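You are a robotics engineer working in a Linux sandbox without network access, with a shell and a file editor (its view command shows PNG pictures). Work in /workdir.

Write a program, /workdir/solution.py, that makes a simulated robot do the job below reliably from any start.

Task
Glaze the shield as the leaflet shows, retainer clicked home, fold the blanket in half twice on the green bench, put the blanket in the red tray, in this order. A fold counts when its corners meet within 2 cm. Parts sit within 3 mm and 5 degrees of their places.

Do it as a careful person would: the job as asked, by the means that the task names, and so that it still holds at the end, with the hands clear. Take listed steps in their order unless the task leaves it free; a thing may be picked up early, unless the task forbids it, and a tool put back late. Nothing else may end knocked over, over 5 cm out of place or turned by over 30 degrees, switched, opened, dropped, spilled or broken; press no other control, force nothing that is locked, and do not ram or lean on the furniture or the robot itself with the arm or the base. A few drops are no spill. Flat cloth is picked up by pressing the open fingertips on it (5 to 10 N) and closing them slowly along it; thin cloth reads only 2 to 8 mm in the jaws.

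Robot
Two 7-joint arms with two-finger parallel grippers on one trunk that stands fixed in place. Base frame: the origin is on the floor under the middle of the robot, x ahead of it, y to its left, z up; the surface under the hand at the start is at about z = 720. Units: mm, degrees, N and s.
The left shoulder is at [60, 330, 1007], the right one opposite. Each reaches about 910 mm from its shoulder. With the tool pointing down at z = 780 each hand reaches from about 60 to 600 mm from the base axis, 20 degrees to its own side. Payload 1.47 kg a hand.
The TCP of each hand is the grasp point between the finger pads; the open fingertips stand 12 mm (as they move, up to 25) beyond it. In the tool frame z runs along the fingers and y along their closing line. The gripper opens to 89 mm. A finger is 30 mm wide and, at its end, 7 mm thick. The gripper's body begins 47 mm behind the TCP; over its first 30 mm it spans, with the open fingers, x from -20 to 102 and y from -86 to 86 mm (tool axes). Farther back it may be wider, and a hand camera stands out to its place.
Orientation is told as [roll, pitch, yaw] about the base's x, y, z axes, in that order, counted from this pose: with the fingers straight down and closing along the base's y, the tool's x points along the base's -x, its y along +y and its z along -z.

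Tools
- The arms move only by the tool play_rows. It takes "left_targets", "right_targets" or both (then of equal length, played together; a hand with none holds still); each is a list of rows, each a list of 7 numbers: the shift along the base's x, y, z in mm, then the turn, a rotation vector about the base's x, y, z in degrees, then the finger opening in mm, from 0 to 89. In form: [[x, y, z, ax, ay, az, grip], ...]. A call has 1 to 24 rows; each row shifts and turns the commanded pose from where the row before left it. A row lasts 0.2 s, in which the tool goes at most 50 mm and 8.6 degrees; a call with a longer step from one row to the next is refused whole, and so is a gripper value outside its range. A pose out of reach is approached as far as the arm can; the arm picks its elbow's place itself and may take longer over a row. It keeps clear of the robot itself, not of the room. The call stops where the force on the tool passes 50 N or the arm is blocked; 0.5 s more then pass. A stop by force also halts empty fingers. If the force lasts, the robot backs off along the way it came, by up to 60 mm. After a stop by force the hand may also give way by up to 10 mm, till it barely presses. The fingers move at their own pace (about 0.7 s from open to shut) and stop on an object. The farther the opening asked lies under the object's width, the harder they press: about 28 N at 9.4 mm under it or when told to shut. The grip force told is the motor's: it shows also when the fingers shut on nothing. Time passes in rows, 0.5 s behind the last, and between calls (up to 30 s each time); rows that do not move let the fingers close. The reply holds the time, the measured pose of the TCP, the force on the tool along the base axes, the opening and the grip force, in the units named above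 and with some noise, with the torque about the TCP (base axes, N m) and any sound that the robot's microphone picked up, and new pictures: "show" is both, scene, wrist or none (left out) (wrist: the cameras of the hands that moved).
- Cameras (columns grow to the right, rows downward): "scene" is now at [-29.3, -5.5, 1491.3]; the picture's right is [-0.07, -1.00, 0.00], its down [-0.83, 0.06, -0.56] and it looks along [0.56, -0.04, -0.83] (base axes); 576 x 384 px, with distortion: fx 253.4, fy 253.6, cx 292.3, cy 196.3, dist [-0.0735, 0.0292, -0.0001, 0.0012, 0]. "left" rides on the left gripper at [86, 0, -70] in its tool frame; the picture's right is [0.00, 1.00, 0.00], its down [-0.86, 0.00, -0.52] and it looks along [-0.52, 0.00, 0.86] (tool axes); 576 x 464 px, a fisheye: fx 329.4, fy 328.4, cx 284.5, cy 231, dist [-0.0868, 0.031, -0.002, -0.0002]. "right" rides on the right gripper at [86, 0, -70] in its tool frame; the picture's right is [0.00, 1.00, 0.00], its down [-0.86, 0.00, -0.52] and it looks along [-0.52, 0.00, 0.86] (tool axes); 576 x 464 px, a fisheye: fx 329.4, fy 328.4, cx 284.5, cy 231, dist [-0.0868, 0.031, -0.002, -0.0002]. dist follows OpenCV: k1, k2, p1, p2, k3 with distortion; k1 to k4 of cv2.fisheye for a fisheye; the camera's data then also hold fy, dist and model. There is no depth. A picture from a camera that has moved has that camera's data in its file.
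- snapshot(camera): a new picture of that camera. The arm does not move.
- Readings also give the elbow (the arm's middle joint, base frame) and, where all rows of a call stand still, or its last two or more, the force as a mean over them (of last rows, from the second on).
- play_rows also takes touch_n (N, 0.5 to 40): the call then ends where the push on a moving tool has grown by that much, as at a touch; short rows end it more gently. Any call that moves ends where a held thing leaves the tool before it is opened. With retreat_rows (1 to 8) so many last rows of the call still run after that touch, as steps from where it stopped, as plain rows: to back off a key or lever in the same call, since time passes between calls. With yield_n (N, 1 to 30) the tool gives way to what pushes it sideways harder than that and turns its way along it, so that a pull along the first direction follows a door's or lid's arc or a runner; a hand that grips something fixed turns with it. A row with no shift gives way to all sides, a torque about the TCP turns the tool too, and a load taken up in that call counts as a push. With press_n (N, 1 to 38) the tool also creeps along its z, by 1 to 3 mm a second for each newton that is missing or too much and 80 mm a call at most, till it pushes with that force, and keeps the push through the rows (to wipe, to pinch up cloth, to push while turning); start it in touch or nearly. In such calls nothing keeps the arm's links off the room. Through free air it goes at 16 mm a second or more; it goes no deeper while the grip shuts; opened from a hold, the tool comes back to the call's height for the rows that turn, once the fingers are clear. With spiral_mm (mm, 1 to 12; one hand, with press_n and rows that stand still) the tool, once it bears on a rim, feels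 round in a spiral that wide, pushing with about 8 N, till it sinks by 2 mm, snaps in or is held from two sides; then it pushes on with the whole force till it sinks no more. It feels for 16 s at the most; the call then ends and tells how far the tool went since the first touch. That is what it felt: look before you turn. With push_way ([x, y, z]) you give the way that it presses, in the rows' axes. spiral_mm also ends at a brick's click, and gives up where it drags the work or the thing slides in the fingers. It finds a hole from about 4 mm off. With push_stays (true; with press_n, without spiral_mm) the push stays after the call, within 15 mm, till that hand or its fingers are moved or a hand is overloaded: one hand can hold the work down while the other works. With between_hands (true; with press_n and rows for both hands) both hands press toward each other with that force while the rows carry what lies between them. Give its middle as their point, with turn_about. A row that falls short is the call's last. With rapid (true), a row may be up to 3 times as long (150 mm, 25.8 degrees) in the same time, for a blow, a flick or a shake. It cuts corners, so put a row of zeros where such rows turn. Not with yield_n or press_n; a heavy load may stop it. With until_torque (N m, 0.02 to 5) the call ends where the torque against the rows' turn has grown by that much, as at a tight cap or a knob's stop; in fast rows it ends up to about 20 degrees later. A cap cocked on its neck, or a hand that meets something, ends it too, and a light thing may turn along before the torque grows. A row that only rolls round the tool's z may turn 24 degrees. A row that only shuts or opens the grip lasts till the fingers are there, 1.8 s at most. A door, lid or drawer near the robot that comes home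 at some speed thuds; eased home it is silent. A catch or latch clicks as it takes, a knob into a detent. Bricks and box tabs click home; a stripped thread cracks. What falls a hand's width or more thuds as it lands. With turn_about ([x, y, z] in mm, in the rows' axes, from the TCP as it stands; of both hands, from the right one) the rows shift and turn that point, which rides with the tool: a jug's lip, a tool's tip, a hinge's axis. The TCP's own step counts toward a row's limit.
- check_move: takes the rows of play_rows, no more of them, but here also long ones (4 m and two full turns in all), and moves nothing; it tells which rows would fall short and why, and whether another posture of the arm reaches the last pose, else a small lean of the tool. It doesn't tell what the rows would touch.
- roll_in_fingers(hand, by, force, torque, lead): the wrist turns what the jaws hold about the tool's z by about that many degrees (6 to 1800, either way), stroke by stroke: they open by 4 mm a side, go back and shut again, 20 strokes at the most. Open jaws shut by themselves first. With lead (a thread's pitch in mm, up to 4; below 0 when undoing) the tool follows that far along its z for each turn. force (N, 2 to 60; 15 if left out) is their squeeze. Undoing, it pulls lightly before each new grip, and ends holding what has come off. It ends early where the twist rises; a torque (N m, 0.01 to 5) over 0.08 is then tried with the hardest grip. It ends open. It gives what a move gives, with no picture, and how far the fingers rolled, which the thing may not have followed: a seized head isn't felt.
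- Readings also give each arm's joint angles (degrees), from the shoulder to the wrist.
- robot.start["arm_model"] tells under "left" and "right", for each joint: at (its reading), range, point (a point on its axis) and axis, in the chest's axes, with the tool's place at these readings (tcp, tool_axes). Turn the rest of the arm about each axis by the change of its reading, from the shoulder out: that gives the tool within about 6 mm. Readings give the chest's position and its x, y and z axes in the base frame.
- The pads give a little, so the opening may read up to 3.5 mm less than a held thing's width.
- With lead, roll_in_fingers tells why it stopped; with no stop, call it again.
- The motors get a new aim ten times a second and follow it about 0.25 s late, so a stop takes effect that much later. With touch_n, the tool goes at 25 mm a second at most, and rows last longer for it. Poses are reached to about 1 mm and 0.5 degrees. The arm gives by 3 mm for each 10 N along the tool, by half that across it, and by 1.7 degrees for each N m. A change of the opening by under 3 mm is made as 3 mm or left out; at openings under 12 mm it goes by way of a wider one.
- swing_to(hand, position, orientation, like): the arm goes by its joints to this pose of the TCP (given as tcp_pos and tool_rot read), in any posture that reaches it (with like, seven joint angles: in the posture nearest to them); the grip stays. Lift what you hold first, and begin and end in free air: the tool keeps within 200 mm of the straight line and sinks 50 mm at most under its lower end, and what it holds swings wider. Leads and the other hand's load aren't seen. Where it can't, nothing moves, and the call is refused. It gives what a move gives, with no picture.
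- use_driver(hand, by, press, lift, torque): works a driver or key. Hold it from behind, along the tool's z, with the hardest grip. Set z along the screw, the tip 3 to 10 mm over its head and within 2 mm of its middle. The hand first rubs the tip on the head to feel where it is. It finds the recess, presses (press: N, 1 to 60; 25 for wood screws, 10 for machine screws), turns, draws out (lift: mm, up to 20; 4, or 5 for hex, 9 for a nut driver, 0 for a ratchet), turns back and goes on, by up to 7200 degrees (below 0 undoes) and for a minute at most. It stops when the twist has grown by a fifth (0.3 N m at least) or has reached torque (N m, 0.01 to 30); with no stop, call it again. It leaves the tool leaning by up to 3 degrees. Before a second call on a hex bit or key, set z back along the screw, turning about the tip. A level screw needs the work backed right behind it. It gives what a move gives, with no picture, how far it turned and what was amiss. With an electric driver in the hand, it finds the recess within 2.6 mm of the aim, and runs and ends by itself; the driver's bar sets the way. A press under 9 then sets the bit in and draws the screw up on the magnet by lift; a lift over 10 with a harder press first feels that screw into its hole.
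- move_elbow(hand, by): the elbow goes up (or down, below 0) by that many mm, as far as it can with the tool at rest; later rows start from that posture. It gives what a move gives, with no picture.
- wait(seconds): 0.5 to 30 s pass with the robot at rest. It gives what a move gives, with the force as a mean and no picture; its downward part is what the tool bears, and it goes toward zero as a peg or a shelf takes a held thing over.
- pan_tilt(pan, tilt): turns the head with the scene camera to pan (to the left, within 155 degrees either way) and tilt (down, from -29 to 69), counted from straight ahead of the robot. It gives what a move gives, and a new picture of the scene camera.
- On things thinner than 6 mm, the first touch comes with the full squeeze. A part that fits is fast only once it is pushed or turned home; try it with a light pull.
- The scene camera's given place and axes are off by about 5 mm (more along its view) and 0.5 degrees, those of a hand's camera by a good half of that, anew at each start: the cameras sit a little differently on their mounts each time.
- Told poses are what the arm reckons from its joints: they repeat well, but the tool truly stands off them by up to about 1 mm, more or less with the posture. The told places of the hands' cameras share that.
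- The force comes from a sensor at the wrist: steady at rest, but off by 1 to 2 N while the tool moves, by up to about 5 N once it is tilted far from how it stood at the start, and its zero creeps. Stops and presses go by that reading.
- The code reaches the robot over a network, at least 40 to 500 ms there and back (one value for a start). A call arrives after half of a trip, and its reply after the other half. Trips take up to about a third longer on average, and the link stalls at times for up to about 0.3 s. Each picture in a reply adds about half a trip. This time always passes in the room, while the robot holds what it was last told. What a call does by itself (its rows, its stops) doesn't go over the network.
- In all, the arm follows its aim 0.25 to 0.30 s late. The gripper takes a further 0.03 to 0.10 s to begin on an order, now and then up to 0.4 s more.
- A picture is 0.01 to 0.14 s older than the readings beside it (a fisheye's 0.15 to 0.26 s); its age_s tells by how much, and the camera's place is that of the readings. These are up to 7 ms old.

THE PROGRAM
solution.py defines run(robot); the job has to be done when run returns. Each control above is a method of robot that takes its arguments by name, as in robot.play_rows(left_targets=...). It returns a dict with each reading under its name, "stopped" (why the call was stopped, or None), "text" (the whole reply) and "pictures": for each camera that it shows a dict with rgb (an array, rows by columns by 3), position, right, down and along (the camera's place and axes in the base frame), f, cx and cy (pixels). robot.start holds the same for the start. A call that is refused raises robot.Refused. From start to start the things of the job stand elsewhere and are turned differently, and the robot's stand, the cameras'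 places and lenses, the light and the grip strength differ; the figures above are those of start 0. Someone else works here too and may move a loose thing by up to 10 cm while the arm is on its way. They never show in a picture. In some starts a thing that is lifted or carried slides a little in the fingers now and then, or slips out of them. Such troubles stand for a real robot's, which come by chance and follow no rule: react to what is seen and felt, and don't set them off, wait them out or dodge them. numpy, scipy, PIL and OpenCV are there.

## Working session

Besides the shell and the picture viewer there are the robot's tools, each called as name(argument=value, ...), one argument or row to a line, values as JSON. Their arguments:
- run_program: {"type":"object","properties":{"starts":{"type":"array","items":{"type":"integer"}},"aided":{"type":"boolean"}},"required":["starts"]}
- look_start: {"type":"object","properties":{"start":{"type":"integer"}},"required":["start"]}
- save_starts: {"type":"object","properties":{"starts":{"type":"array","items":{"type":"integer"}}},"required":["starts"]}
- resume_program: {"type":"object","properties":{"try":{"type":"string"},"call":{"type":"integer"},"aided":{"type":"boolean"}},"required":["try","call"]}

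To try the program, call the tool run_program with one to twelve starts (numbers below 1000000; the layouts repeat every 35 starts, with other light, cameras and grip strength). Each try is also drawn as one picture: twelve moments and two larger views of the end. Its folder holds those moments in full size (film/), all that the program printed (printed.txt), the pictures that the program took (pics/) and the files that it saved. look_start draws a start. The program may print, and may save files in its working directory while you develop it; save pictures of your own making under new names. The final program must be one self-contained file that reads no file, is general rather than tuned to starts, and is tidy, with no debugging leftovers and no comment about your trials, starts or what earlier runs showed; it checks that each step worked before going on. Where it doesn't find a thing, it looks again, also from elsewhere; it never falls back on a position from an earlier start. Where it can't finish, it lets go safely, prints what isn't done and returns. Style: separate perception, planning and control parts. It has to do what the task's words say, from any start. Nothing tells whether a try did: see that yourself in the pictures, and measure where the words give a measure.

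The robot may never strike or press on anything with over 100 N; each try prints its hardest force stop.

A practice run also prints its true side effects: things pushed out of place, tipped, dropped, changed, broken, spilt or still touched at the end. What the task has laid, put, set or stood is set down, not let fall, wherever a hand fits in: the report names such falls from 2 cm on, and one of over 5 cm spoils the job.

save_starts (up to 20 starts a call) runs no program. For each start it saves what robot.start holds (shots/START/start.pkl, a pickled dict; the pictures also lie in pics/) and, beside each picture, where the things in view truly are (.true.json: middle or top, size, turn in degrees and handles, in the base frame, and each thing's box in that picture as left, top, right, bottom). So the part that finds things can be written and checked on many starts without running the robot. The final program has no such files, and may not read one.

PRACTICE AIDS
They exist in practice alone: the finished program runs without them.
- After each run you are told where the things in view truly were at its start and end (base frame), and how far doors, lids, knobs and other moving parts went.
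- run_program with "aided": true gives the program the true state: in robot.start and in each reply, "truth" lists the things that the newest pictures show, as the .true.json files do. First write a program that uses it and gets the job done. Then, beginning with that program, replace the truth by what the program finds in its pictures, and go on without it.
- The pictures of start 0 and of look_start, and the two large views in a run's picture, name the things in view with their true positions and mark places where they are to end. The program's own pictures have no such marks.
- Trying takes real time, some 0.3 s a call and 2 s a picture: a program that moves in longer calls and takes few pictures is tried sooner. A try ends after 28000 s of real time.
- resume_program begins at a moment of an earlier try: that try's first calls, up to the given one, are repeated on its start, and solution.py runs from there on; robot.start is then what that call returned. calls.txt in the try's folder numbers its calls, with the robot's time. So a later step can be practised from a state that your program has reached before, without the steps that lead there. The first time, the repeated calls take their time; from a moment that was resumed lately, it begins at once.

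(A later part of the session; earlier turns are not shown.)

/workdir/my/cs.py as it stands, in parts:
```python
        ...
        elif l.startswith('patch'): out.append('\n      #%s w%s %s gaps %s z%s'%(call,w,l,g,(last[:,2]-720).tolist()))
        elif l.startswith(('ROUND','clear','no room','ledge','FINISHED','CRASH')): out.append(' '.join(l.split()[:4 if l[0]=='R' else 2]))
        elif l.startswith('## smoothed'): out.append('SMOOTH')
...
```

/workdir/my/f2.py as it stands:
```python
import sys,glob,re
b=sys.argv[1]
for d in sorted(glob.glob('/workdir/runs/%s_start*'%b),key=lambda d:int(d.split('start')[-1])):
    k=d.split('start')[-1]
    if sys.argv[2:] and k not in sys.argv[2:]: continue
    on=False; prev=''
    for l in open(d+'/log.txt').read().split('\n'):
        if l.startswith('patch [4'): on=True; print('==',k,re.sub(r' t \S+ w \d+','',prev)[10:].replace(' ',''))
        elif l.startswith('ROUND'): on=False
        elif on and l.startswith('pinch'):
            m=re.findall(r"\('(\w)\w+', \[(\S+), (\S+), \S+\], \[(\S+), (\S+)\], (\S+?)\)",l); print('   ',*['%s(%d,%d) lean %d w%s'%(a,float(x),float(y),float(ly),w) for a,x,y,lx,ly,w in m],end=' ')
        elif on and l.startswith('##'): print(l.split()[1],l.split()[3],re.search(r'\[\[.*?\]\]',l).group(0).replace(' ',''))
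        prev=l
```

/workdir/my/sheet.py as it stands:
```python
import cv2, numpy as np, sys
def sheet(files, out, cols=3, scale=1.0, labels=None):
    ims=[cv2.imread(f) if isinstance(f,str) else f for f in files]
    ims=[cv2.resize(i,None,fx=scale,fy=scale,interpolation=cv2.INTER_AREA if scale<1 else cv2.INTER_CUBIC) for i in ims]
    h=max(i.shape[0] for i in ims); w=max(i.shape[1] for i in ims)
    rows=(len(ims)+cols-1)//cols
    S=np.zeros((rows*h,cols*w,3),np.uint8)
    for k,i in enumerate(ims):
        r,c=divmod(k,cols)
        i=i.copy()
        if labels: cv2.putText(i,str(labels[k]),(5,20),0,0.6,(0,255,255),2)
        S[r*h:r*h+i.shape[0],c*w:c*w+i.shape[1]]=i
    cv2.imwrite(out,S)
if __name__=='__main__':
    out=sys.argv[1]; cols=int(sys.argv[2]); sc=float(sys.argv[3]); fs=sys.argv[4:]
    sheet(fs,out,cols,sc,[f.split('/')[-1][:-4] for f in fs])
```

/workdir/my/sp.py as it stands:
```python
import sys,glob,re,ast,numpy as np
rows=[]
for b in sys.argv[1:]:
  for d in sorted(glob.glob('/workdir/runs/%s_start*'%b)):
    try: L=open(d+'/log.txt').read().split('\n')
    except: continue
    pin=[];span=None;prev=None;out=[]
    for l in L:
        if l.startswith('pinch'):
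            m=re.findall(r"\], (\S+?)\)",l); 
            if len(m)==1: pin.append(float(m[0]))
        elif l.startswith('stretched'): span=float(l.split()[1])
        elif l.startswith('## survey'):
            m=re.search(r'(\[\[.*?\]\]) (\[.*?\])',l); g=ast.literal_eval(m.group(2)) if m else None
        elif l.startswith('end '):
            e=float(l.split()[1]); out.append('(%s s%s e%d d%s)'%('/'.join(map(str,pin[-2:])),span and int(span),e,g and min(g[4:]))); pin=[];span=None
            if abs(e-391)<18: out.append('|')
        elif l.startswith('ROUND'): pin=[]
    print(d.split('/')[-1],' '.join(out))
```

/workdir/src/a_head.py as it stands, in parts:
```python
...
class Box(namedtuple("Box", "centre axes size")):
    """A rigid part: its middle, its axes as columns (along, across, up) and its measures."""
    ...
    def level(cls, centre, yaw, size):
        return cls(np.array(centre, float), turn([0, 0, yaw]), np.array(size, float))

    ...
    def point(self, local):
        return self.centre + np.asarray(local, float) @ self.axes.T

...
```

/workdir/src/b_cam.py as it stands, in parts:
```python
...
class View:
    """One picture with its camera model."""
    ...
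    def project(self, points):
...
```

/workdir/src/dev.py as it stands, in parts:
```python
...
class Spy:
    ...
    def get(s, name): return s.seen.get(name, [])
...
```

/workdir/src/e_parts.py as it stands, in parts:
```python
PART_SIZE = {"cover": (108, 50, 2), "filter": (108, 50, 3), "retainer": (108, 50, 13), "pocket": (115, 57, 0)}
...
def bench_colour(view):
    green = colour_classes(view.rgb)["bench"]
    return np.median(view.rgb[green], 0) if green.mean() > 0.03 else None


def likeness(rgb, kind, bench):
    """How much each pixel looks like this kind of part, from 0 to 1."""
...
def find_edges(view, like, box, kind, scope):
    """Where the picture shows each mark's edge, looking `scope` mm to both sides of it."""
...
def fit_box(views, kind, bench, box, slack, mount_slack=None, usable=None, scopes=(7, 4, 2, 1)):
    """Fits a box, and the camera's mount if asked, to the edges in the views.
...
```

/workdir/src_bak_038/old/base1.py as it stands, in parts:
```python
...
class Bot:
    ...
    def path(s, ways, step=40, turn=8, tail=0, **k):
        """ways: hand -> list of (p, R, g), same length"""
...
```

run_program(
  starts=[72,73,74,75,76,78,80,81,82,83,84,85],
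  aided=true,
)

```text
start 72: the program ran to its end; ended at 346 s after 134 calls; force stops 0; side effects: none; picture: runs/039_start72/film.png
truly, at the start (base frame, mm): cover lens middle [441.0, 328.0, 733.0], turned -1.0 degrees; cover lens middle [437.0, 484.0, 733.0], turned -4.0 degrees; filter lens middle [444.0, 402.0, 733.0], turned 4.0 degrees; lens retainer middle [491.0, 211.0, 726.0], turned 3.0 degrees; blanket middle [612.0, -17.0, 739.0], its own corners [[651.0, 52.0, 721.0], [747.0, -47.0, 721.0], [519.0, -110.0, 721.0], [543.0, 121.0, 722.0]], 33% lying open; green bench top [695.0, 80.0, 720.0], turned -90.0 degrees; blanket tray top [610.0, -310.0, 724.0], turned -90.0 degrees; hand shield middle [706.0, 415.0, 744.0], turned -90.0 degrees
truly, at the end (base frame, mm): cover lens middle [440.0, 338.0, 733.0], turned -35.0 degrees; cover lens middle [606.0, 414.0, 734.0], turned -90.0 degrees; filter lens middle [468.0, 366.0, 724.0], turned 0.0 degrees; lens retainer middle [491.0, 211.0, 726.0], turned 3.0 degrees; blanket middle [612.0, -17.0, 739.0], its own corners [[651.0, 52.0, 721.0], [747.0, -47.0, 721.0], [519.0, -110.0, 721.0], [543.0, 121.0, 722.0]], 33% lying open; green bench top [695.0, 80.0, 720.0], turned -90.0 degrees; blanket tray top [610.0, -310.0, 724.0], turned -90.0 degrees; hand shield middle [705.0, 414.0, 744.0], turned -90.0 degrees; red tray middle [610.0, -310.0, 737.0], turned -90.0 degrees
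Not done: glazing the shield; folding the blanket and laying it in the tray (no filter was found)

start 73: the program ran to its end; ended at 621 s after 242 calls; force stops 0; side effects: none; picture: runs/039_start73/film.png
truly, at the start (base frame, mm): cover lens middle [397.0, 322.0, 733.0], turned 0.0 degrees; cover lens middle [378.0, 491.0, 733.0], turned -3.0 degrees; filter lens middle [385.0, 405.0, 733.0], turned 0.0 degrees; lens retainer middle [469.0, 208.0, 726.0], turned -16.0 degrees; blanket middle [582.0, -11.0, 739.0], its own corners [[601.0, 52.0, 721.0], [700.0, -44.0, 724.0], [485.0, -77.0, 721.0], [461.0, 114.0, 721.0]], 32% lying open; green bench top [645.0, 80.0, 720.0], turned -90.0 degrees; blanket tray top [560.0, -310.0, 724.0], turned -90.0 degrees; hand shield middle [656.0, 415.0, 744.0], turned -90.0 degrees; red tray middle [560.0, -310.0, 737.0], turned -90.0 degrees; leaflet middle [852.0, -173.0, 853.0], turned -85.0 degrees
truly, at the end (base frame, mm): cover lens middle [553.0, 411.0, 739.0], turned -89.0 degrees; filter lens middle [554.0, 411.0, 736.0], turned -89.0 degrees; lens retainer middle [553.0, 411.0, 747.0], turned -89.0 degrees; blanket middle [565.0, -305.0, 728.0], its own corners [[657.0, -394.0, 725.0], [650.0, -403.0, 725.0], [659.0, -404.0, 726.0], [659.0, -396.0, 744.0]], 26% lying open; green bench top [645.0, 80.0, 720.0], turned -90.0 degrees; blanket tray top [560.0, -310.0, 724.0], turned -90.0 degrees; hand shield middle [652.0, 413.0, 744.0], turned -89.0 degrees; red tray middle [560.0, -310.0, 737.0], turned -90.0 degrees; leaflet middle [852.0, -173.0, 853.0], turned -85.0 degrees
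The shield is glazed and the folded blanket lies in the tray.

start 74: the program ran to its end; ended at 523 s after 219 calls; force stops 0; side effects: none; picture: runs/039_start74/film.png
truly, at the start (base frame, mm): cover lens middle [387.0, 315.0, 733.0], turned 0.0 degrees; cover lens middle [385.0, 490.0, 733.0], turned 0.0 degrees; filter lens middle [380.0, 410.0, 733.0], turned 6.0 degrees; lens retainer middle [453.0, 227.0, 726.0], turned -166.0 degrees; blanket middle [548.0, -16.0, 741.0], its own corners [[566.0, 42.0, 721.0], [659.0, -49.0, 726.0], [458.0, -101.0, 721.0], [420.0, 114.0, 722.0]], 33% lying open; green bench top [645.0, 80.0, 720.0], turned -90.0 degrees; blanket tray top [560.0, -310.0, 724.0], turned -90.0 degrees; hand shield middle [656.0, 415.0, 744.0], turned -90.0 degrees; red tray middle [560.0, -310.0, 737.0], turned -90.0 degrees
truly, at the end (base frame, mm): cover lens middle [555.0, 409.0, 739.0], turned -89.0 degrees; filter lens middle [555.0, 410.0, 736.0], turned -89.0 degrees; lens retainer middle [554.0, 410.0, 747.0], turned 91.0 degrees; blanket middle [571.0, -311.0, 727.0], its own corners [[657.0, -415.0, 727.0], [656.0, -411.0, 726.0], [669.0, -402.0, 725.0], [657.0, -411.0, 735.0]], 27% lying open; green bench top [645.0, 80.0, 720.0], turned -90.0 degrees; blanket tray top [560.0, -310.0, 724.0], turned -90.0 degrees; hand shield middle [653.0, 412.0, 744.0], turned -89.0 degrees; red tray middle [560.0, -310.0, 737.0], turned -90.0 degrees; leaflet middle [878.0, -260.0, 853.0], turned -92.0 degrees
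The shield is glazed and the folded blanket lies in the tray.

start 75: the program ran to its end; ended at 624 s after 283 calls; force stops 0; side effects: none; picture: runs/039_start75/film.png
truly, at the start (base frame, mm): cover lens middle [389.0, 227.0, 733.0], turned 1.0 degrees; cover lens middle [379.0, 389.0, 733.0], turned 8.0 degrees; filter lens middle [390.0, 299.0, 733.0], turned -3.0 degrees; lens retainer middle [560.0, 156.0, 726.0], turned 0.0 degrees; blanket middle [512.0, -114.0, 742.0], its own corners [[534.0, -61.0, 721.0], [631.0, -139.0, 721.0], [427.0, -201.0, 721.0], [432.0, -4.0, 721.0]], 25% lying open; green bench top [645.0, -20.0, 720.0], turned -90.0 degrees; blanket tray top [560.0, -410.0, 724.0], turned -90.0 degrees; red tray middle [560.0, -410.0, 737.0], turned -90.0 degrees; hand shield middle [656.0, 315.0, 744.0], turned -90.0 degrees
truly, at the end (base frame, mm): cover lens middle [555.0, 312.0, 739.0], turned -89.0 degrees; filter lens middle [555.0, 312.0, 736.0], turned -89.0 degrees; lens retainer middle [554.0, 312.0, 747.0], turned -89.0 degrees; blanket middle [621.0, -44.0, 728.0], its own corners [[542.0, -268.0, 721.0], [590.0, -137.0, 721.0], [684.0, 120.0, 722.0], [484.0, 110.0, 721.0]], 47% lying open; green bench top [645.0, -20.0, 720.0], turned -90.0 degrees; blanket tray top [560.0, -410.0, 724.0], turned -90.0 degrees; leaflet middle [831.0, -294.0, 853.0], turned -95.0 degrees; hand shield middle [653.0, 314.0, 744.0], turned -89.0 degrees; red tray middle [560.0, -410.0, 737.0], turned -90.0 degrees
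Not done: folding the blanket and laying it in the tray (time)

start 76: the program ran to its end; ended at 564 s after 248 calls; force stops 0; side effects: none; picture: runs/039_start76/film.png
truly, at the start (base frame, mm): cover lens middle [385.0, 270.0, 733.0], turned 0.0 degrees; cover lens middle [376.0, 445.0, 733.0], turned 9.0 degrees; filter lens middle [389.0, 351.0, 733.0], turned 7.0 degrees; lens retainer middle [341.0, -7.0, 726.0], turned 102.0 degrees; blanket middle [607.0, -4.0, 742.0], its own corners [[641.0, 69.0, 721.0], [724.0, -49.0, 721.0], [550.0, -109.0, 721.0], [536.0, 102.0, 721.0]], 24% lying open; blanket tray top [560.0, -360.0, 724.0], turned -90.0 degrees; hand shield middle [656.0, 365.0, 744.0], turned -90.0 degrees
truly, at the end (base frame, mm): cover lens middle [553.0, 361.0, 739.0], turned -89.0 degrees; filter lens middle [554.0, 362.0, 736.0], turned -89.0 degrees; lens retainer middle [553.0, 362.0, 747.0], turned 90.0 degrees; blanket middle [498.0, -5.0, 724.0], its own corners [[406.0, 76.0, 721.0], [410.0, 93.0, 723.0], [396.0, 88.0, 726.0], [393.0, 67.0, 725.0]], 27% lying open; green bench top [645.0, 30.0, 720.0], turned -90.0 degrees; blanket tray top [560.0, -360.0, 724.0], turned -90.0 degrees; hand shield middle [652.0, 363.0, 744.0], turned -89.0 degrees; red tray middle [560.0, -360.0, 737.0], turned -90.0 degrees; leaflet middle [863.0, -323.0, 853.0], turned -87.0 degrees
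Not done: folding the blanket and laying it in the tray (time)

start 78: the program ran to its end; ended at 635 s after 268 calls; force stops 0; side effects: none; picture: runs/039_start78/film.png
truly, at the start (base frame, mm): cover lens middle [485.0, 270.0, 733.0], turned 0.0 degrees; cover lens middle [488.0, 443.0, 733.0], turned 0.0 degrees; filter lens middle [488.0, 348.0, 733.0], turned 3.0 degrees; lens retainer middle [495.0, 165.0, 726.0], turned 4.0 degrees; blanket middle [649.0, -25.0, 738.0], its own corners [[675.0, 24.0, 721.0], [769.0, -67.0, 725.0], [571.0, -74.0, 721.0], [516.0, 112.0, 721.0]], 34% lying open; green bench top [745.0, 30.0, 720.0], turned -90.0 degrees; blanket tray top [660.0, -360.0, 724.0], turned -90.0 degrees; hand shield middle [756.0, 365.0, 744.0], turned -90.0 degrees
truly, at the end (base frame, mm): cover lens middle [652.0, 363.0, 739.0], turned -90.0 degrees; filter lens middle [653.0, 363.0, 736.0], turned -90.0 degrees; lens retainer middle [653.0, 364.0, 747.0], turned -90.0 degrees; blanket middle [700.0, -29.0, 727.0], its own corners [[611.0, -224.0, 721.0], [653.0, -101.0, 726.0], [753.0, 236.0, 730.0], [538.0, 30.0, 743.0]], 53% lying open; green bench top [745.0, 30.0, 720.0], turned -90.0 degrees; blanket tray top [660.0, -360.0, 724.0], turned -90.0 degrees; leaflet middle [951.0, -265.0, 853.0], turned -96.0 degrees; hand shield middle [752.0, 363.0, 744.0], turned -90.0 degrees; red tray middle [660.0, -360.0, 737.0], turned -90.0 degrees
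Not done: folding the blanket and laying it in the tray (time)

start 80: the program ran to its end; ended at 155 s after 64 calls; force stops 0; side effects: none; picture: runs/039_start80/film.png
truly, at the start (base frame, mm): cover lens middle [378.0, 319.0, 733.0], turned -13.0 degrees; cover lens middle [380.0, 490.0, 733.0], turned 14.0 degrees; filter lens middle [392.0, 407.0, 733.0], turned 4.0 degrees; lens retainer middle [427.0, 229.0, 726.0], turned -1.0 degrees; blanket middle [518.0, -18.0, 742.0], its own corners [[548.0, 44.0, 721.0], [640.0, -63.0, 721.0], [426.0, -76.0, 721.0], [472.0, 95.0, 721.0]], 25% lying open; green bench top [645.0, 80.0, 720.0], turned -90.0 degrees; blanket tray top [560.0, -310.0, 724.0], turned -90.0 degrees; hand shield middle [656.0, 415.0, 744.0], turned -90.0 degrees; red tray middle [560.0, -310.0, 737.0], turned -90.0 degrees
truly, at the end (base frame, mm): cover lens middle [556.0, 413.0, 734.0], turned -90.0 degrees; cover lens middle [380.0, 490.0, 733.0], turned 14.0 degrees; filter lens middle [516.0, 440.0, 754.0], turned 3.0 degrees; lens retainer middle [427.0, 229.0, 726.0], turned -1.0 degrees; blanket middle [518.0, -18.0, 742.0], its own corners [[548.0, 44.0, 721.0], [640.0, -63.0, 721.0], [426.0, -76.0, 721.0], [472.0, 95.0, 721.0]], 25% lying open; green bench top [645.0, 80.0, 720.0], turned -90.0 degrees; blanket tray top [560.0, -310.0, 724.0], turned -90.0 degrees; hand shield middle [655.0, 414.0, 744.0], turned -90.0 degrees; red tray middle [560.0, -310.0, 737.0], turned -90.0 degrees
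Not done: glazing the shield; folding the blanket and laying it in the tray (no filter was found)

start 81: the program ran to its end; ended at 748 s after 318 calls; force stops 0; side effects: none; picture: runs/039_start81/film.png
truly, at the start (base frame, mm): cover lens middle [482.0, 223.0, 733.0], turned 1.0 degrees; cover lens middle [480.0, 384.0, 733.0], turned -5.0 degrees; filter lens middle [488.0, 312.0, 733.0], turned -3.0 degrees; lens retainer middle [522.0, 122.0, 726.0], turned 37.0 degrees; blanket middle [724.0, -97.0, 740.0], its own corners [[745.0, -25.0, 721.0], [839.0, -127.0, 721.0], [608.0, -160.0, 721.0], [659.0, 23.0, 722.0]], 27% lying open; green bench top [745.0, -20.0, 720.0], turned -90.0 degrees; blanket tray top [660.0, -410.0, 724.0], turned -90.0 degrees
truly, at the end (base frame, mm): cover lens middle [653.0, 311.0, 739.0], turned -89.0 degrees; filter lens middle [654.0, 312.0, 736.0], turned -89.0 degrees; lens retainer middle [654.0, 312.0, 747.0], turned -89.0 degrees; blanket middle [665.0, -411.0, 729.0], its own corners [[758.0, -510.0, 727.0], [753.0, -504.0, 729.0], [758.0, -503.0, 725.0], [753.0, -507.0, 726.0]], 26% lying open; green bench top [745.0, -20.0, 720.0], turned -90.0 degrees; blanket tray top [660.0, -410.0, 724.0], turned -90.0 degrees; hand shield middle [753.0, 313.0, 744.0], turned -89.0 degrees; red tray middle [660.0, -410.0, 737.0], turned -90.0 degrees; leaflet middle [944.0, -394.0, 853.0], turned -95.0 degrees
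The shield is glazed and the folded blanket lies in the tray.

start 82: the program ran to its end; ended at 530 s after 225 calls; force stops 0; side effects: none; picture: runs/039_start82/film.png
truly, at the start (base frame, mm): cover lens middle [392.0, 213.0, 733.0], turned -1.0 degrees; cover lens middle [388.0, 391.0, 733.0], turned 3.0 degrees; filter lens middle [391.0, 310.0, 733.0], turned 6.0 degrees; lens retainer middle [483.0, 94.0, 726.0], turned 2.0 degrees; blanket middle [543.0, -93.0, 740.0], its own corners [[599.0, -3.0, 721.0], [661.0, -141.0, 723.0], [472.0, -123.0, 734.0], [501.0, 52.0, 721.0]], 30% lying open; green bench top [645.0, -20.0, 720.0], turned -90.0 degrees; blanket tray top [560.0, -410.0, 724.0], turned -90.0 degrees; hand shield middle [656.0, 315.0, 744.0], turned -90.0 degrees; red tray middle [560.0, -410.0, 737.0], turned -90.0 degrees
truly, at the end (base frame, mm): cover lens middle [553.0, 310.0, 739.0], turned -89.0 degrees; filter lens middle [555.0, 310.0, 736.0], turned -89.0 degrees; lens retainer middle [554.0, 310.0, 747.0], turned -89.0 degrees; blanket middle [606.0, 5.0, 728.0], its own corners [[539.0, 153.0, 722.0], [407.0, -84.0, 721.0], [644.0, -228.0, 721.0], [555.0, 92.0, 733.0]], 48% lying open; green bench top [645.0, -20.0, 720.0], turned -90.0 degrees; blanket tray top [560.0, -410.0, 724.0], turned -90.0 degrees; hand shield middle [653.0, 313.0, 744.0], turned -89.0 degrees; leaflet middle [846.0, -396.0, 853.0], turned -85.0 degrees; red tray middle [560.0, -410.0, 737.0], turned -90.0 degrees
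Not done: folding the blanket and laying it in the tray (time)

start 83: the program ran to its end; ended at 762 s after 317 calls; force stops 0; side effects: none; picture: runs/039_start83/film.png
truly, at the start (base frame, mm): cover lens middle [485.0, 270.0, 733.0], turned 0.0 degrees; cover lens middle [490.0, 437.0, 733.0], turned 1.0 degrees; filter lens middle [482.0, 362.0, 733.0], turned 3.0 degrees; lens retainer middle [450.0, 144.0, 726.0], turned 68.0 degrees; blanket middle [691.0, -32.0, 739.0], its own corners [[730.0, 39.0, 721.0], [812.0, -68.0, 722.0], [563.0, -98.0, 721.0], [649.0, 99.0, 722.0]], 30% lying open; blanket tray top [660.0, -360.0, 724.0], turned -90.0 degrees; red tray middle [660.0, -360.0, 737.0], turned -90.0 degrees
truly, at the end (base frame, mm): cover lens middle [654.0, 361.0, 739.0], turned -89.0 degrees; filter lens middle [654.0, 362.0, 736.0], turned -89.0 degrees; lens retainer middle [655.0, 362.0, 747.0], turned -89.0 degrees; blanket middle [670.0, -358.0, 727.0], its own corners [[761.0, -458.0, 727.0], [761.0, -455.0, 726.0], [763.0, -449.0, 725.0], [762.0, -449.0, 736.0]], 25% lying open; green bench top [745.0, 30.0, 720.0], turned -90.0 degrees; blanket tray top [660.0, -360.0, 724.0], turned -90.0 degrees; hand shield middle [753.0, 363.0, 744.0], turned -89.0 degrees; red tray middle [660.0, -360.0, 737.0], turned -90.0 degrees; leaflet middle [957.0, -307.0, 853.0], turned -95.0 degrees
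The shield is glazed and the folded blanket lies in the tray.

start 84: the program ran to its end; ended at 598 s after 264 calls; force stops 0; side effects: none; picture: runs/039_start84/film.png
truly, at the start (base frame, mm): cover lens middle [375.0, 216.0, 733.0], turned -10.0 degrees; cover lens middle [374.0, 386.0, 733.0], turned 3.0 degrees; filter lens middle [376.0, 300.0, 733.0], turned -1.0 degrees; lens retainer middle [448.0, 106.0, 726.0], turned -172.0 degrees; blanket middle [566.0, -113.0, 744.0], its own corners [[585.0, -53.0, 721.0], [681.0, -145.0, 721.0], [460.0, -189.0, 721.0], [482.0, -10.0, 721.0]], 22% lying open; green bench top [645.0, -20.0, 720.0], turned -90.0 degrees; blanket tray top [560.0, -410.0, 724.0], turned -90.0 degrees; hand shield middle [656.0, 315.0, 744.0], turned -90.0 degrees; red tray middle [560.0, -410.0, 737.0], turned -90.0 degrees
truly, at the end (base frame, mm): cover lens middle [556.0, 311.0, 739.0], turned -89.0 degrees; filter lens middle [556.0, 311.0, 736.0], turned -89.0 degrees; lens retainer middle [556.0, 311.0, 747.0], turned 91.0 degrees; blanket middle [501.0, -80.0, 728.0], its own corners [[543.0, 110.0, 722.0], [594.0, 101.0, 723.0], [435.0, -208.0, 721.0], [473.0, -223.0, 721.0]], 34% lying open; green bench top [645.0, -20.0, 720.0], turned -90.0 degrees; blanket tray top [560.0, -410.0, 724.0], turned -90.0 degrees; red tray middle [560.0, -410.0, 737.0], turned -90.0 degrees; hand shield middle [655.0, 313.0, 744.0], turned -89.0 degrees; leaflet middle [861.0, -378.0, 853.0], turned -84.0 degrees
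Not done: folding the blanket and laying it in the tray (time)

start 85: the program ran to its end; ended at 28 s after 12 calls; force stops 0; side effects: none; picture: runs/039_start85/film.png
truly, at the start (base frame, mm): cover lens middle [495.0, 220.0, 733.0], turned 4.0 degrees; cover lens middle [485.0, 390.0, 733.0], turned 0.0 degrees; filter lens middle [489.0, 312.0, 733.0], turned -1.0 degrees; lens retainer middle [512.0, 122.0, 726.0], turned -20.0 degrees; blanket middle [609.0, -92.0, 741.0], its own corners [[633.0, -30.0, 721.0], [733.0, -120.0, 722.0], [505.0, -169.0, 735.0], [542.0, 24.0, 722.0]], 29% lying open; green bench top [745.0, -20.0, 720.0], turned -90.0 degrees; blanket tray top [660.0, -410.0, 724.0], turned -90.0 degrees; hand shield middle [756.0, 315.0, 744.0], turned -90.0 degrees
truly, at the end (base frame, mm): cover lens middle [495.0, 220.0, 733.0], turned 4.0 degrees; cover lens middle [485.0, 390.0, 733.0], turned 0.0 degrees; filter lens middle [489.0, 312.0, 733.0], turned -1.0 degrees; lens retainer middle [512.0, 122.0, 726.0], turned -20.0 degrees; blanket middle [609.0, -92.0, 741.0], its own corners [[633.0, -30.0, 721.0], [733.0, -120.0, 722.0], [505.0, -169.0, 735.0], [542.0, 24.0, 722.0]], 29% lying open; green bench top [745.0, -20.0, 720.0], turned -90.0 degrees; blanket tray top [660.0, -410.0, 724.0], turned -90.0 degrees
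Not done: glazing the shield; folding the blanket and laying it in the tray (the shield's pocket was not found)
```

```bash
cd /workdir; for k in 85 80 72; do echo == $k; cut -c1-220 runs/039_start$k/log.txt; done
```

```text
== 85
S [756. 315.]
pocket [658.5 320.  743.5] 89.72 0.38
pocket [658.1 320.4 743.9] 89.74 0.33
pocket [530.7 438.3 744. ] 141.37 0.03
pocket [658.7 318.3 743.9] 89.79 0.40
GLAZED [('cover ', [495.0, 220.0, 733.0], 4.0, 0), ('cover ', [485.0, 390.0, 733.0], 0.0, 0), ('filter', [489.0, 312.0, 733.0], -1.0, 0), ('lens r', [512.0, 122.0, 726.0], -20.0, 0), ('hand s', [756.0, 315.0, 744.0], -90
FINISHED 57
== 80
S [656. 415.]
pocket [555.7 419.  742. ] 89.86 1.00
calibrated [556.2 415.4 744. ] 90.14 [-0.6 -2.4 -3.7 -0.  -0.1  0.2] 1.00
felt [ -0.3  -0.2 -10.9] 40.40 [-0.3 -0.3  0.1]
fingers 0.19
candidates cover [(0.74, [386.0, 317.0, 746.0]), (0.69, [386.0, 483.0, 746.0]), (0.53, [260.0, 247.0, 746.0]), (0.52, [142.0, 13.0, 746.0])]
measured cover (array([378.1, 318.4, 734.4]), 166.6, 1.6) 0.99
grip 0 3 [-0.3  0.4 19.1] [0. 0.] False 0.06 49.90 [-0.3 -0.2 -0.2]
carry [-1.2  0.2 20.5] [-0.2 -0.   0. ] 0.95 over 1.15 pocket [-0.1 -0.2  0. ] 90.09 1.00
inserted None gap 0.67 [ -1.1   0.9 -10.3] [-3.2 -1.7  6.5]
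ATTEMPT cover 0 True True [555.3 413.4 747.8]
felt [-0.4 -0.2 -9.3] 40.00 [-0.5 -0.3 -0.1]
RISE cover 1.66
candidates filter [(0.98, [385.0, 410.0, 724.0])]
measured filter (array([391.3, 407.1, 734.3]), 4.0, 0.3) 0.97
grip 0 3 [ 0.1  0.  19.1] [0. 0.] False 0.34 49.90 [-0.5  0.   0. ]
ATTEMPT filter 0 True False [554.8 450.6 773. ]
pocket [555.3 413.5 744.2] 90.66 0.73
felt [ 0.8 -0.4  7.4] 40.00 [ 0.1 -0.2  1. ]
RISE filter 16.70
candidates filter [(0.7, [509.0, 443.0, 724.0])]
measured filter (array([490.1, 438.7, 746.5]), 4.3, 7.2) 0.50
candidates filter [(0.65, [509.0, 443.0, 724.0])]
measured filter (array([479.9, 439.7, 744.1]), 1.7, 14.9) 0.49
candidates filter []
candidates filter [(0.29, [469.0, 414.0, 724.0])]
measured filter None 0.00
candidates filter [(0.57, [493.0, 474.0, 746.0])]
measured filter (array([487.9, 462. , 736.6]), 36.6, 5.7) 0.17
candidates filter []
candidates filter []
GLAZED [('cover ', [556.0, 413.0, 734.0], -90.0, 0), ('cover ', [380.0, 490.0, 733.0], 14.0, 0), ('filter', [516.0, 440.0, 754.0], 3.0, 18), ('lens r', [427.0, 229.0, 726.0], -1.0, 0), ('hand s', [655.0, 414.0, 744.0], -
FINISHED 327
== 72
S [706. 415.]
pocket [604.8 415.1 748.9] 90.19 1.00
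calibrated [606.6 415.3 744. ] 90.22 [-0.9 -2.3  3.8 -0.1  0.2  0.2] 1.00
felt [ -0.1   0.4 -11.1] 40.60 [0.2 0.2 0.5]
fingers -0.09
candidates cover [(0.72, [445.0, 479.0, 746.0]), (0.71, [449.0, 327.0, 746.0]), (0.52, [269.0, 237.0, 746.0]), (0.5, [301.0, 395.0, 746.0])]
measured cover (array([437.7, 484.5, 732.3]), 176.3, 0.8) 0.96
grip 0 3 [-0.  -0.3 19.3] [0. 0.] False 0.35 49.90 [-0.1 -0.2 -0.1]
carry [-1.   0.1 19.1] [-0.3  0.1 -0.1] 0.95 over 2.67 pocket [-0.4 -0.   0. ] 90.20 1.00
inserted stopped in row 24 (left hand): the force on the tool changed gap 2.43 [-0.9  1.3 -8.6] [0.6 0.2 0.4]
ATTEMPT cover 0 True True [604.2 413.5 750.1]
felt [ 1.2 -0.  -9. ] 40.20 [-0.1 -0.1  0.6]
RISE cover 2.06
candidates filter [(0.96, [438.0, 406.0, 724.0])]
measured filter (array([443.5, 402.6, 733.7]), 4.1, 0.8) 0.90
grip 0 3 [-0.1  0.3 18.7] [-0. -0.] False -0.65 49.90 [-0.1  0.  -0.3]
ATTEMPT filter 0 True False [501.9 411.2 770.7]
pocket [605.2 413.7 743.9] 90.60 1.00
felt [ 1.1 -0.1 -8.9] 40.20 [-0.4  0.   0.7]
RISE filter 0.10
candidates filter [(0.81, [464.0, 375.0, 724.0])]
measured filter (array([470.9, 375.8, 731.2]), 174.7, 13.9) 0.84
grip 0 3 [56.  -2.2  8.9] [ 2.2 -0.2] True 14.99 60.10 [-0.3 -0.1  0.5]
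ATTEMPT filter 1 False False [415.1 380.9 776.2]
candidates filter [(0.76, [469.0, 377.0, 724.0])]
measured filter (array([466.5, 376. , 730.8]), 174.9, 15.8) 0.71
grip 1 3 [ 0.  -2.2  8.9] [ 7.4 -0.7] True 14.32 60.10 [-0.3 -0.2  0.6]
ATTEMPT filter 2 False False [466.4 375.5 776.6]
candidates filter [(0.84, [466.0, 375.0, 724.0])]
measured filter (array([470.4, 375.8, 731.8]), 174.7, 15.3) 0.80
grip 2 3 [-24.   -2.2   8.4] [ 2.8 -0.3] True 9.86 38.20 [-0.5  0.5  3.1]
ATTEMPT filter 3 False False [495.9 372.5 776.1]
pocket [604.7 413.4 743.9] 90.65 1.00
felt [ 0.7 -0.3 -8.9] 39.40 [-0.4 -0.3  0.6]
RISE filter 0.02
candidates filter [(0.27, [470.0, 367.0, 724.0])]
measured filter (array([468.6, 364.6, 723.7]), 0.4, 2.2) 0.69
dragged [-25.2  38. ] [  6.4 -11.5   3.4]
ATTEMPT filter 4 False False [442.5 401.8 773.4]
candidates filter [(0.39, [467.0, 366.0, 724.0]), (0.37, [491.0, 392.0, 724.0]), (0.37, [495.0, 340.0, 724.0])]
measured filter (array([466.9, 365.9, 723.4]), -0.2, 0.8) 0.76
grip 0 3 [-10.3   0.2  18. ] [-15.   0.] True 16.78 60.10 [-0.4  0.1  0.7]
ATTEMPT filter 5 False False [456.3 366.1 777.3]
candidates filter [(0.52, [468.0, 370.0, 724.0])]
measured filter (array([468.3, 366.3, 725.7]), -0.1, 1.2) 0.80
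grip 1 3 [-34.3  -0.4  17.8] [-15.   0.] True 14.51 60.10 [-0.3 -0.2  0.5]
ATTEMPT filter 6 False False [432.3 366.4 777. ]
candidates filter [(0.63, [466.0, 368.0, 724.0])]
measured filter (array([467.3, 366. , 724.6]), -0.2, 0.4) 0.76
grip 2 3 [13.9  0.1 18.2] [-15.    0.1] True 10.35 38.60 [1.6 2.2 7.8]
ATTEMPT filter 7 False False [477.1 365.7 777.8]
candidates filter [(0.35, [463.0, 368.0, 724.0])]
measured filter (array([470.6, 365.9, 725.8]), 179.6, 4.3) 0.54
candidates filter [(0.43, [467.0, 368.0, 724.0]), (0.29, [499.0, 342.0, 734.0])]
measured filter (array([465.9, 366.3, 724.2]), -179.9, 0.7) 0.54
measured filter (array([466.3, 366.9, 723.6]), -0.1, 3.3) 0.55
candidates filter [(0.57, [467.0, 369.0, 724.0])]
measured filter (array([467.6, 366. , 725.4]), -179.9, 0.7) 0.55
candidates filter [(0.47, [459.0, 363.0, 724.0])]
measured filter (array([460. , 366.5, 731.2]), -179.0, 10.7) 0.45
candidates filter []
candidates filter [(0.38, [461.0, 381.0, 724.0])]
measured filter (array([467.2, 366.2, 724.5]), -179.6, 1.7) 0.58
candidates filter []
GLAZED [('cover ', [441.0, 340.0, 732.0], -31.0, 7), ('cover ', [606.0, 414.0, 734.0], -90.0, 0), ('filter', [468.0, 366.0, 724.0], 0.0, 0), ('lens r', [491.0, 211.0, 726.0], 3.0, 0), ('hand s', [705.0, 414.0, 744.0], -9
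FINISHED 723
```

```bash
cd /workdir && sed -i "s/elif l.startswith(('ROUND','clear'/elif l.startswith(('ear','peel','ROUND','clear'/" my/cs.py && python3 my/cs.py 039 | cut -c1-260; python3 my/sp.py 039;  python3 my/f2.py 039 | cut -c1-200
```

```text
72 glazed 0)] 333.30 w 701 FINISHED 723
73 glazed 0)] 209.00 w 445 e0 e393 
   #177 w1752 sq [390.5 397.3 389.2 393. ] [1.8 3.4 2.4 7.3] z[1, 1, 2, 12] d2 ear 8.97 
      #192 w1988 patch [405.  202.5] 0.974 gaps [4, 396, 6, 388, 394, 390] z[3, 2, 1, 14] 
      #212 w2365 patch [207.8 207.1] 0.961 gaps [15, 12, 7, 11, 18, 11] z[1, 1, 1, 23] ROUND 0 True True ledge 5.60 
      #240 w2656 patch [206.2 203.7] 0.969 gaps [11, 9, 8, 2, 10, 11] z[5, 5, 6, 24] FINISHED 2658
74 glazed 0)] 187.10 w 404 e395 
   #154 w1233 sq [394. 398.7 397.1 396.1] [5.6 3. 5.3 5.1] z[1, 1, 1, 6] d7 ear 4.21 
      #169 w1495 patch [402.1 206.6] 0.968 gaps [397, 7, 393, 6, 399, 391] z[1, 1, 3, 8] 
      #189 w2094 patch [207.4 205.8] 0.964 gaps [12, 8, 10, 5, 15, 10] z[2, 2, 1, 10] ROUND 0 True True ledge 5.90 
      #217 w2388 patch [208.9 205.1] 0.950 gaps [4, 15, 15, 4, 17, 1] z[7, 6, 5, 15] FINISHED 2391
75 glazed 0)] 277.90 w 618 e0 e402 
   #220 w1725 sq [387.1 397.2 393.9 396.2] [7.2 3. 3.6 9.5] z[1, 4, 1, 1] d10 ear 4.01 
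      #236 w1974 patch [402.3 204.8] 0.967 gaps [2, 397, 12, 386, 398, 385] z[2, 1, 1, 3] SMOOTH SMOOTH ROUND 0 True False FINISHED 2595
76 glazed 0)] 175.30 w 374 e0 e325 e396 
   #204 w2109 sq [393.9 398.1 395.5 394.9] [10.4 6.2 7.5 4.5] z[7, 3, 1, 1] d0 ear 5.20 
      #219 w2220 patch [406.5 205.5] 0.958 gaps [2, 395, 13, 381, 393, 383] z[9, 1, 5, 3] 
      #239 w2531 patch [212.4 209.4] 0.939 gaps [17, 14, 21, 15, 15, 31] z[1, 3, 6, 5] ROUND 0 True False FINISHED 2560
78 glazed 0)] 235.80 w 527 e0 e392 
   #198 w1678 sq [390.8 397.3 398.6 393.1] [18.6 3.3 2.7 6.4] z[1, 1, 6, 18] d26 
   #246 w2285 sq [367.4 402. 400. 395.8] [ 2.4 1.2 16.8 2.7] z[5, 9, 1, 5] d18 FINISHED 2589
80 glazed 0)] 151.70 w 322 FINISHED 327
81 glazed 0)] 177.20 w 388 e0 e402 clear ['right'] 
   #167 w1595 sq [391.2 406.5 401.2 400.5] [6.3 2. 3. 7.1] z[4, 1, 1, 2] d13 
   #214 w2176 sq [383.8 408.1 403.2 403.2] [1.6 3. 3.7 3.2] z[1, 16, 7, 4] d14 
   #253 w2540 sq [391.2 403.3 403.6 398.8] [4.4 3. 3.2 6.4] z[6, 1, 1, 1] d13 ear 2.70 
      #269 w2642 patch [409.6 208.1] 0.969 gaps [10, 391, 7, 395, 401, 385] z[1, 2, 2, 1] 
      #291 w2874 patch [209.7 209.1] 0.964 gaps [5, 8, 9, 9, 13, 8] z[2, 5, 1, 1] ROUND 0 True True ledge 7.00 
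      #316 w3145 patch [207.9 205.1] 0.966 gaps [7, 5, 6, 5, 7, 3] z[7, 9, 5, 6] FINISHED 3147
82 glazed 0)] 190.70 w 411 e0 e394 
   #168 w1418 sq [396. 400.6 397.6 395.2] [8.6 5.4 5.5 6.7] z[1, 2, 1, 8] d7 ear 6.48 
      #184 w1708 patch [408.7 207.3] 0.943 gaps [398, 7, 390, 14, 404, 384] z[2, 1, 2, 9] ROUND 0 False False e0 FINISHED 2567
83 glazed 0)] 354.70 w 767 e0 e394 
   #254 w2173 sq [390.1 396.9 395.5 394. ] [5.7 2. 4.8 4.6] z[1, 1, 1, 8] d9 ear 5.37 
      #269 w2373 patch [400.5 204. ] 0.977 gaps [397, 3, 391, 8, 399, 389] z[1, 1, 3, 9] 
      #289 w2668 patch [205.5 205.5] 0.970 gaps [3, 10, 6, 5, 11, 7] z[2, 1, 1, 12] ROUND 0 True True ledge 4.80 
      #315 w2913 patch [208.8 206.2] 0.963 gaps [3, 6, 1, 9, 9, 6] z[7, 6, 5, 16] FINISHED 2916
84 glazed 0)] 182.10 w 393 e293 e0 e393 
   #177 w1753 sq [390.2 395.9 392.1 393. ] [3.9 6.4 1.2 4.6] z[4, 10, 1, 1] d8 ear 4.35 
      #193 w2018 patch [402.2 202.2] 0.969 gaps [1, 398, 8, 391, 399, 390] z[6, 1, 1, 3] SMOOTH SMOOTH ROUND 0 True False FINISHED 2755
85 glazed , 0)] 25.40 w 54 FINISHED 57
039_start72 
039_start73 (2.3/2.3 s392 e0 d207) (2.0 s343 e392 d483) |
039_start74 (2.2/4.4 s366 e395 d423) |
039_start75 (2.2/2.2 s428 e0 d232) (1.5 s336 e402 d490) |
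039_start76 (1.4/3.1 s437 e0 d37) (2.7 s243 e324 d306) (2.4 s320 e395 d467) |
039_start78 (2.4/2.4 s398 e0 d143) (1.7 s345 e391 d487) |
039_start80 
039_start81 (2.2/4.4 s396 e0 d72) (2.2 s368 e401 d475) |
039_start82 (2.5/3.2 s415 e0 d223) (2.1 s317 e393 d460) | (2.9/2.9 s369 e0 d328)
039_start83 (3.3/3.6 s438 e0 d83) (0.9/1.5 s329 e393 d475) |
039_start84 (2.8/3.2 s304 e292 d280) (2.0 s428 e0 d142) (2.8 s338 e393 d447) |
039_start85 
== 73 call192[[315,-133,723],[319,-135,722],[316,261,721],[314,255,734]][4,396,6,388,394,390][405.202.5]0.97
    l(494,64) lean 0 w4.0 r(338,64) lean 0 w4.9 gripped 199 [[314,-114,723],[318,-116,722],[315,246,721],[313,240,735]]
    l(494,64) lean 0 w4.0 r(338,64) lean 0 w5.6 gripped 204 [[316,-98,723],[320,-101,722],[315,229,721],[313,224,734]]
lifted 205 [[413,257,753],[420,257,750],[409,257,751],[403,281,764]]
placed 207 [[412,131,721],[422,145,721],[410,149,721],[411,143,743]]
survey 212 [[413,132,721],[422,145,721],[411,150,721],[411,143,743]]
== 74 call169[[315,262,721],[317,-135,721],[310,-137,723],[313,256,728]][397,7,393,6,399,391][402.1206.6]0.97
    l(493,63) lean 0 w4.8 r(333,62) lean 0 w4.8 gripped 176 [[312,244,721],[314,-116,721],[307,-117,723],[310,238,728]]
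    l(493,63) lean 0 w4.8 r(333,62) lean 0 w5.5 gripped 181 [[310,229,721],[315,-102,721],[309,-103,723],[309,222,728]]
lifted 182 [[407,258,748],[416,247,750],[407,245,750],[403,264,760]]
placed 184 [[411,151,722],[416,140,722],[409,136,721],[408,147,730]]
survey 189 [[411,153,722],[417,142,722],[409,138,721],[409,148,730]]
== 75 call236[[313,-228,722],[315,-227,721],[315,170,721],[312,158,723]][2,397,12,386,398,385][402.3204.8]0.97
    l(493,-32) lean 0 w4.8 r(335,-33) lean 0 w2.2 smoothed 247 [[308,-221,722],[312,-223,721],[321,172,721],[313,154,723]]
    l(493,-32) lean 0 w6.3 r(341,-33) lean 0 w3.3 smoothed 257 [[296,-203,721],[299,-206,721],[312,167,721],[306,148,724]]
== 76 call219[[315,-178,729],[317,-180,721],[320,215,725],[315,203,723]][2,395,13,381,393,383][406.5205.5]0.96
    l(495,19) lean 0 w4.1 r(337,19) lean 0 w7.1 gripped 226 [[315,-159,729],[316,-161,721],[318,201,724],[314,189,722]]
    l(495,19) lean 0 w5.1 r(337,19) lean 0 w4.1 gripped 231 [[315,-142,729],[316,-144,721],[320,187,725],[316,175,722]]
lifted 232 [[409,202,753],[410,220,752],[397,221,760],[390,221,786]]
placed 234 [[406,76,721],[409,92,723],[396,87,726],[393,67,725]]
survey 239 [[406,76,721],[410,93,723],[396,88,726],[393,67,725]]
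== 81 call269[[417,168,721],[415,158,722],[413,-233,722],[418,-227,721]][10,391,7,395,401,385][409.6208.1]0.97
    l(596,-31) lean 0 w5.2 r(435,-30) lean 0 w6.3 gripped 278 [[419,154,721],[417,146,722],[412,-214,722],[417,-209,721]]
    l(596,-31) lean 0 w4.8 r(435,-30) lean 0 w6.3 gripped 283 [[417,137,721],[415,128,722],[413,-197,721],[418,-192,721]]
lifted 284 [[473,150,747],[472,153,758],[472,148,748],[478,147,749]]
placed 286 [[474,54,722],[472,49,724],[473,41,721],[480,48,721]]
survey 291 [[474,54,722],[472,49,725],[473,41,721],[480,47,721]]
== 82 call184[[302,163,722],[325,-235,721],[321,-241,722],[305,149,729]][398,7,390,14,404,384][408.7207.3]0.94
== 83 call269[[420,214,721],[417,-183,721],[414,-185,723],[417,206,729]][397,3,391,8,399,389][400.5204.]0.98
    l(596,16) lean 0 w3.9 r(439,16) lean 0 w4.8 gripped 276 [[418,198,721],[416,-165,721],[412,-166,723],[415,190,729]]
    l(596,16) lean 0 w5.1 r(439,16) lean 0 w5.1 gripped 281 [[417,181,721],[416,-148,721],[412,-150,723],[414,173,729]]
lifted 282 [[470,202,750],[472,196,749],[469,193,749],[468,207,762]]
placed 284 [[474,99,722],[477,98,721],[472,88,721],[471,94,732]]
survey 289 [[474,100,722],[477,99,721],[473,89,721],[471,95,732]]
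== 84 call193[[307,159,726],[308,158,721],[321,-240,721],[318,-232,723]][1,398,8,391,399,390][402.2202.2]0.97
    l(485,-30) lean 0 w6.0 r(330,-34) lean 0 w2.4 smoothed 204 [[303,156,726],[308,161,721],[323,-233,721],[318,-223,723]]
    l(485,-30) lean 0 w7.2 r(336,-34) lean 0 w2.4 smoothed 214 [[309,158,726],[314,164,721],[322,-232,721],[317,-221,723]]
```

```bash
cd /workdir && ls runs/039_start85/v runs/039_start80/v | tr '\n' ' '; python3 my/sheet.py my/a.png 3 0.9 runs/039_start85/v/00[3-8]_left.png
```

```text
runs/039_start80/v: 003_left.json 003_left.png 004_left.json 004_left.png 005_left.json 005_left.png 006_left.json 006_left.png 007_left.json 007_left.png 008_left.json 008_left.png 014_left.json 014_left.png 015_left.json 015_left.png 016_left.json 016_left.png 022_left.json 022_left.png 033_left.json 033_left.png 034_left.json 034_left.png 035_left.json 035_left.png 041_left.json 041_left.png 042_left.json 042_left.png 048_left.json 048_left.png 049_left.json 049_left.png 050_left.json 050_left.png 051_left.json 051_left.png 052_left.json 052_left.png 053_left.json 053_left.png 054_left.json 054_left.png 055_left.json 055_left.png 056_left.json 056_left.png 057_left.json 057_left.png 058_left.json 058_left.png 059_left.json 059_left.png 060_left.json 060_left.png 061_left.json 061_left.png 062_left.json 062_left.png  runs/039_start85/v: 003_left.json 003_left.png 004_left.json 004_left.png 005_left.json 005_left.png 006_left.json 006_left.png 007_left.json 007_left.png 008_left.json 008_left.png 009_left.json 009_left.png 010_left.json 010_left.png 
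```

View /workdir/my/a.png

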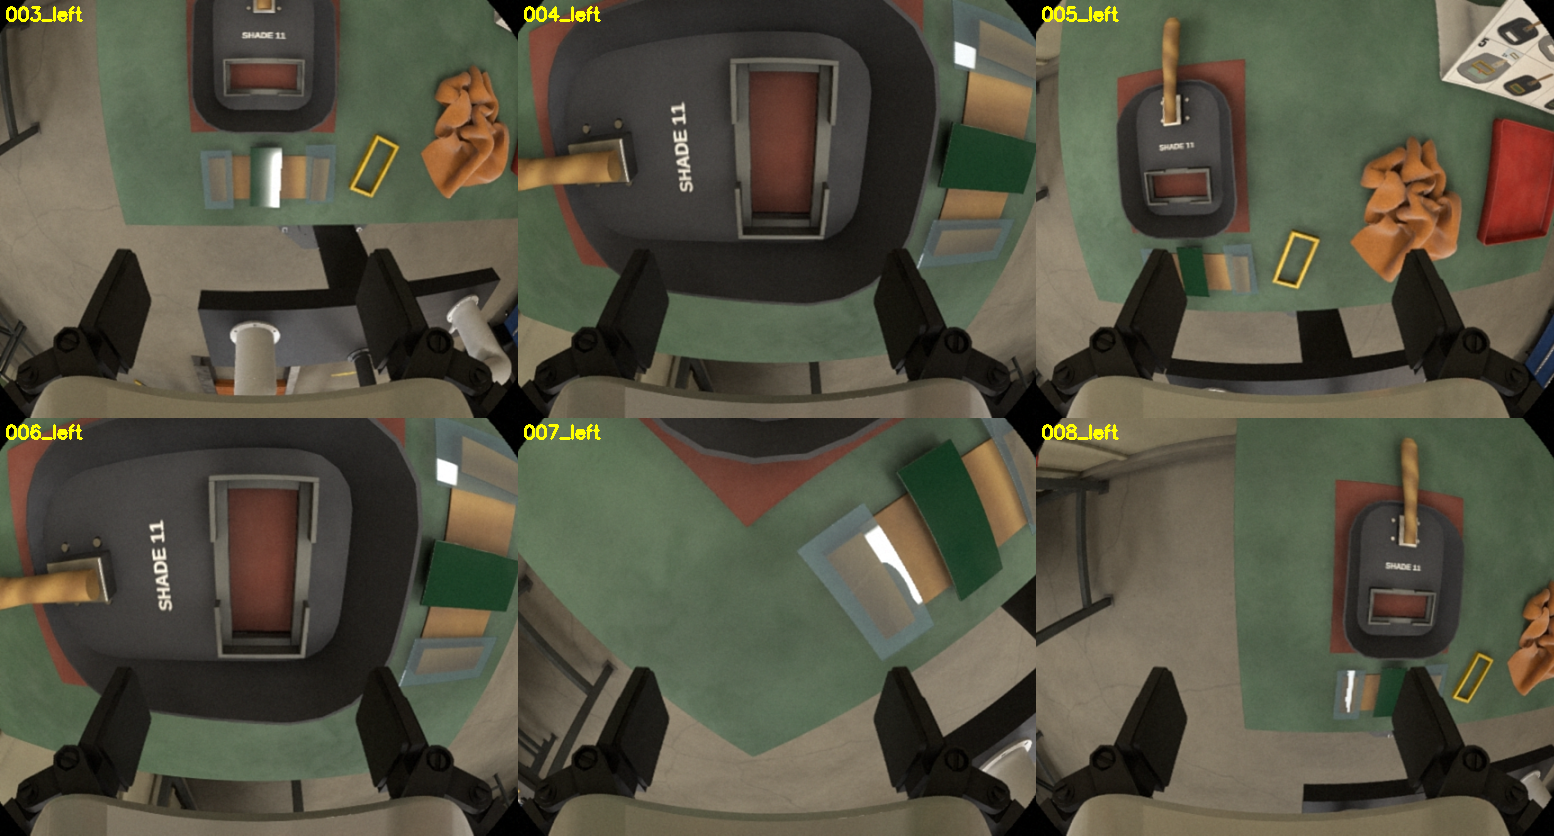

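```bash
cd /workdir && ls my/ && cat > my/lib2.py <<'E'
import sys, json, numpy as np, cv2, glob, os
SRC='/workdir/src/'
exec(''.join(open(SRC+f+'.py').read() for f in 'a_head b_cam e_parts d_outline f_reach g_glplan g_clplan'.split()))
np.set_printoptions(precision=2, suppress=True, linewidth=200)
def load(path):
    d=json.load(open(path[:-4]+'.json')); d['rgb']=cv2.imread(path)[...,::-1].copy(); v=View(d); v.truth=d.get('truth') or []; v.reading=d.get('reading'); return v
def show_edges(v,kind,bench,box,scope=1,zoom=3,like=None):
    like=likeness(v.rgb,kind,bench) if like is None else like
    marks,normals,seen,good=find_edges(v,like,box,kind,scope)
    px=v.project(box.point(marks)); lo=np.maximum(px.min(0)-40,0).astype(int); hi=np.minimum(px.max(0)+40,v.rgb.shape[1::-1]).astype(int)
    out=[]
    for im in (v.rgb[...,::-1].astype(np.uint8),np.dstack([like*255]*3).astype(np.uint8)):
        c=cv2.resize(im[lo[1]:hi[1],lo[0]:hi[0]],None,fx=zoom,fy=zoom,interpolation=cv2.INTER_CUBIC)
        for p,s,g in zip(px,seen,good):
            cv2.circle(c,tuple(((p-lo+.5)*zoom).astype(int)),1,(255,0,255),-1)
            cv2.circle(c,tuple(((s-lo+.5)*zoom).astype(int)),2,(0,255,0) if g else (0,0,255),1)
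        out.append(c)
    return np.hstack(out)
E
cat > /tmp/t.py <<'E'
exec(open('/workdir/my/lib2.py').read())
d='/workdir/runs/039_start85/v/'
b=bench_colour(load(d+'003_left.png')); v=load(d+'004_left.png'); print(b,bench_colour(v))
box,_,share=fit_box([v],'pocket',b,Box.level((658,318,744),90,PART_SIZE['pocket']),[12,12,3,0,0,5]); print(box.centre,share)
cv2.imwrite('/workdir/my/a.png',show_edges(v,'pocket',b,box))
print((v.rgb[150,225:250,1]/b[1]))
E
python3 /tmp/t.py
```

```text
a.png
b.png
cam.py
cs.py
f2.py
gv.py
ikchk.py
jaws.py
kin.py
lg.sh
mock.py
o.png
osheet.py
s0.png
s1.png
s2.png
segtest.py
sheet.py
sp.py
starts.txt
t1.py
t2.py
t2b.py
t3.py
t4.py
t5.py
t6.py
t7.py
t8.py
t9.py
vt.py
[ 86. 100.  77.] [82. 96. 75.]
[658.03 318.03 743.63] 0.4
[0.69 0.67 0.7  0.7  0.7  0.67 0.64 0.65 0.62 0.59 0.56 0.53 0.52 0.52 0.52 0.61 0.86 1.05 1.08 1.1  1.07 1.07 1.05 1.07 1.09]
```

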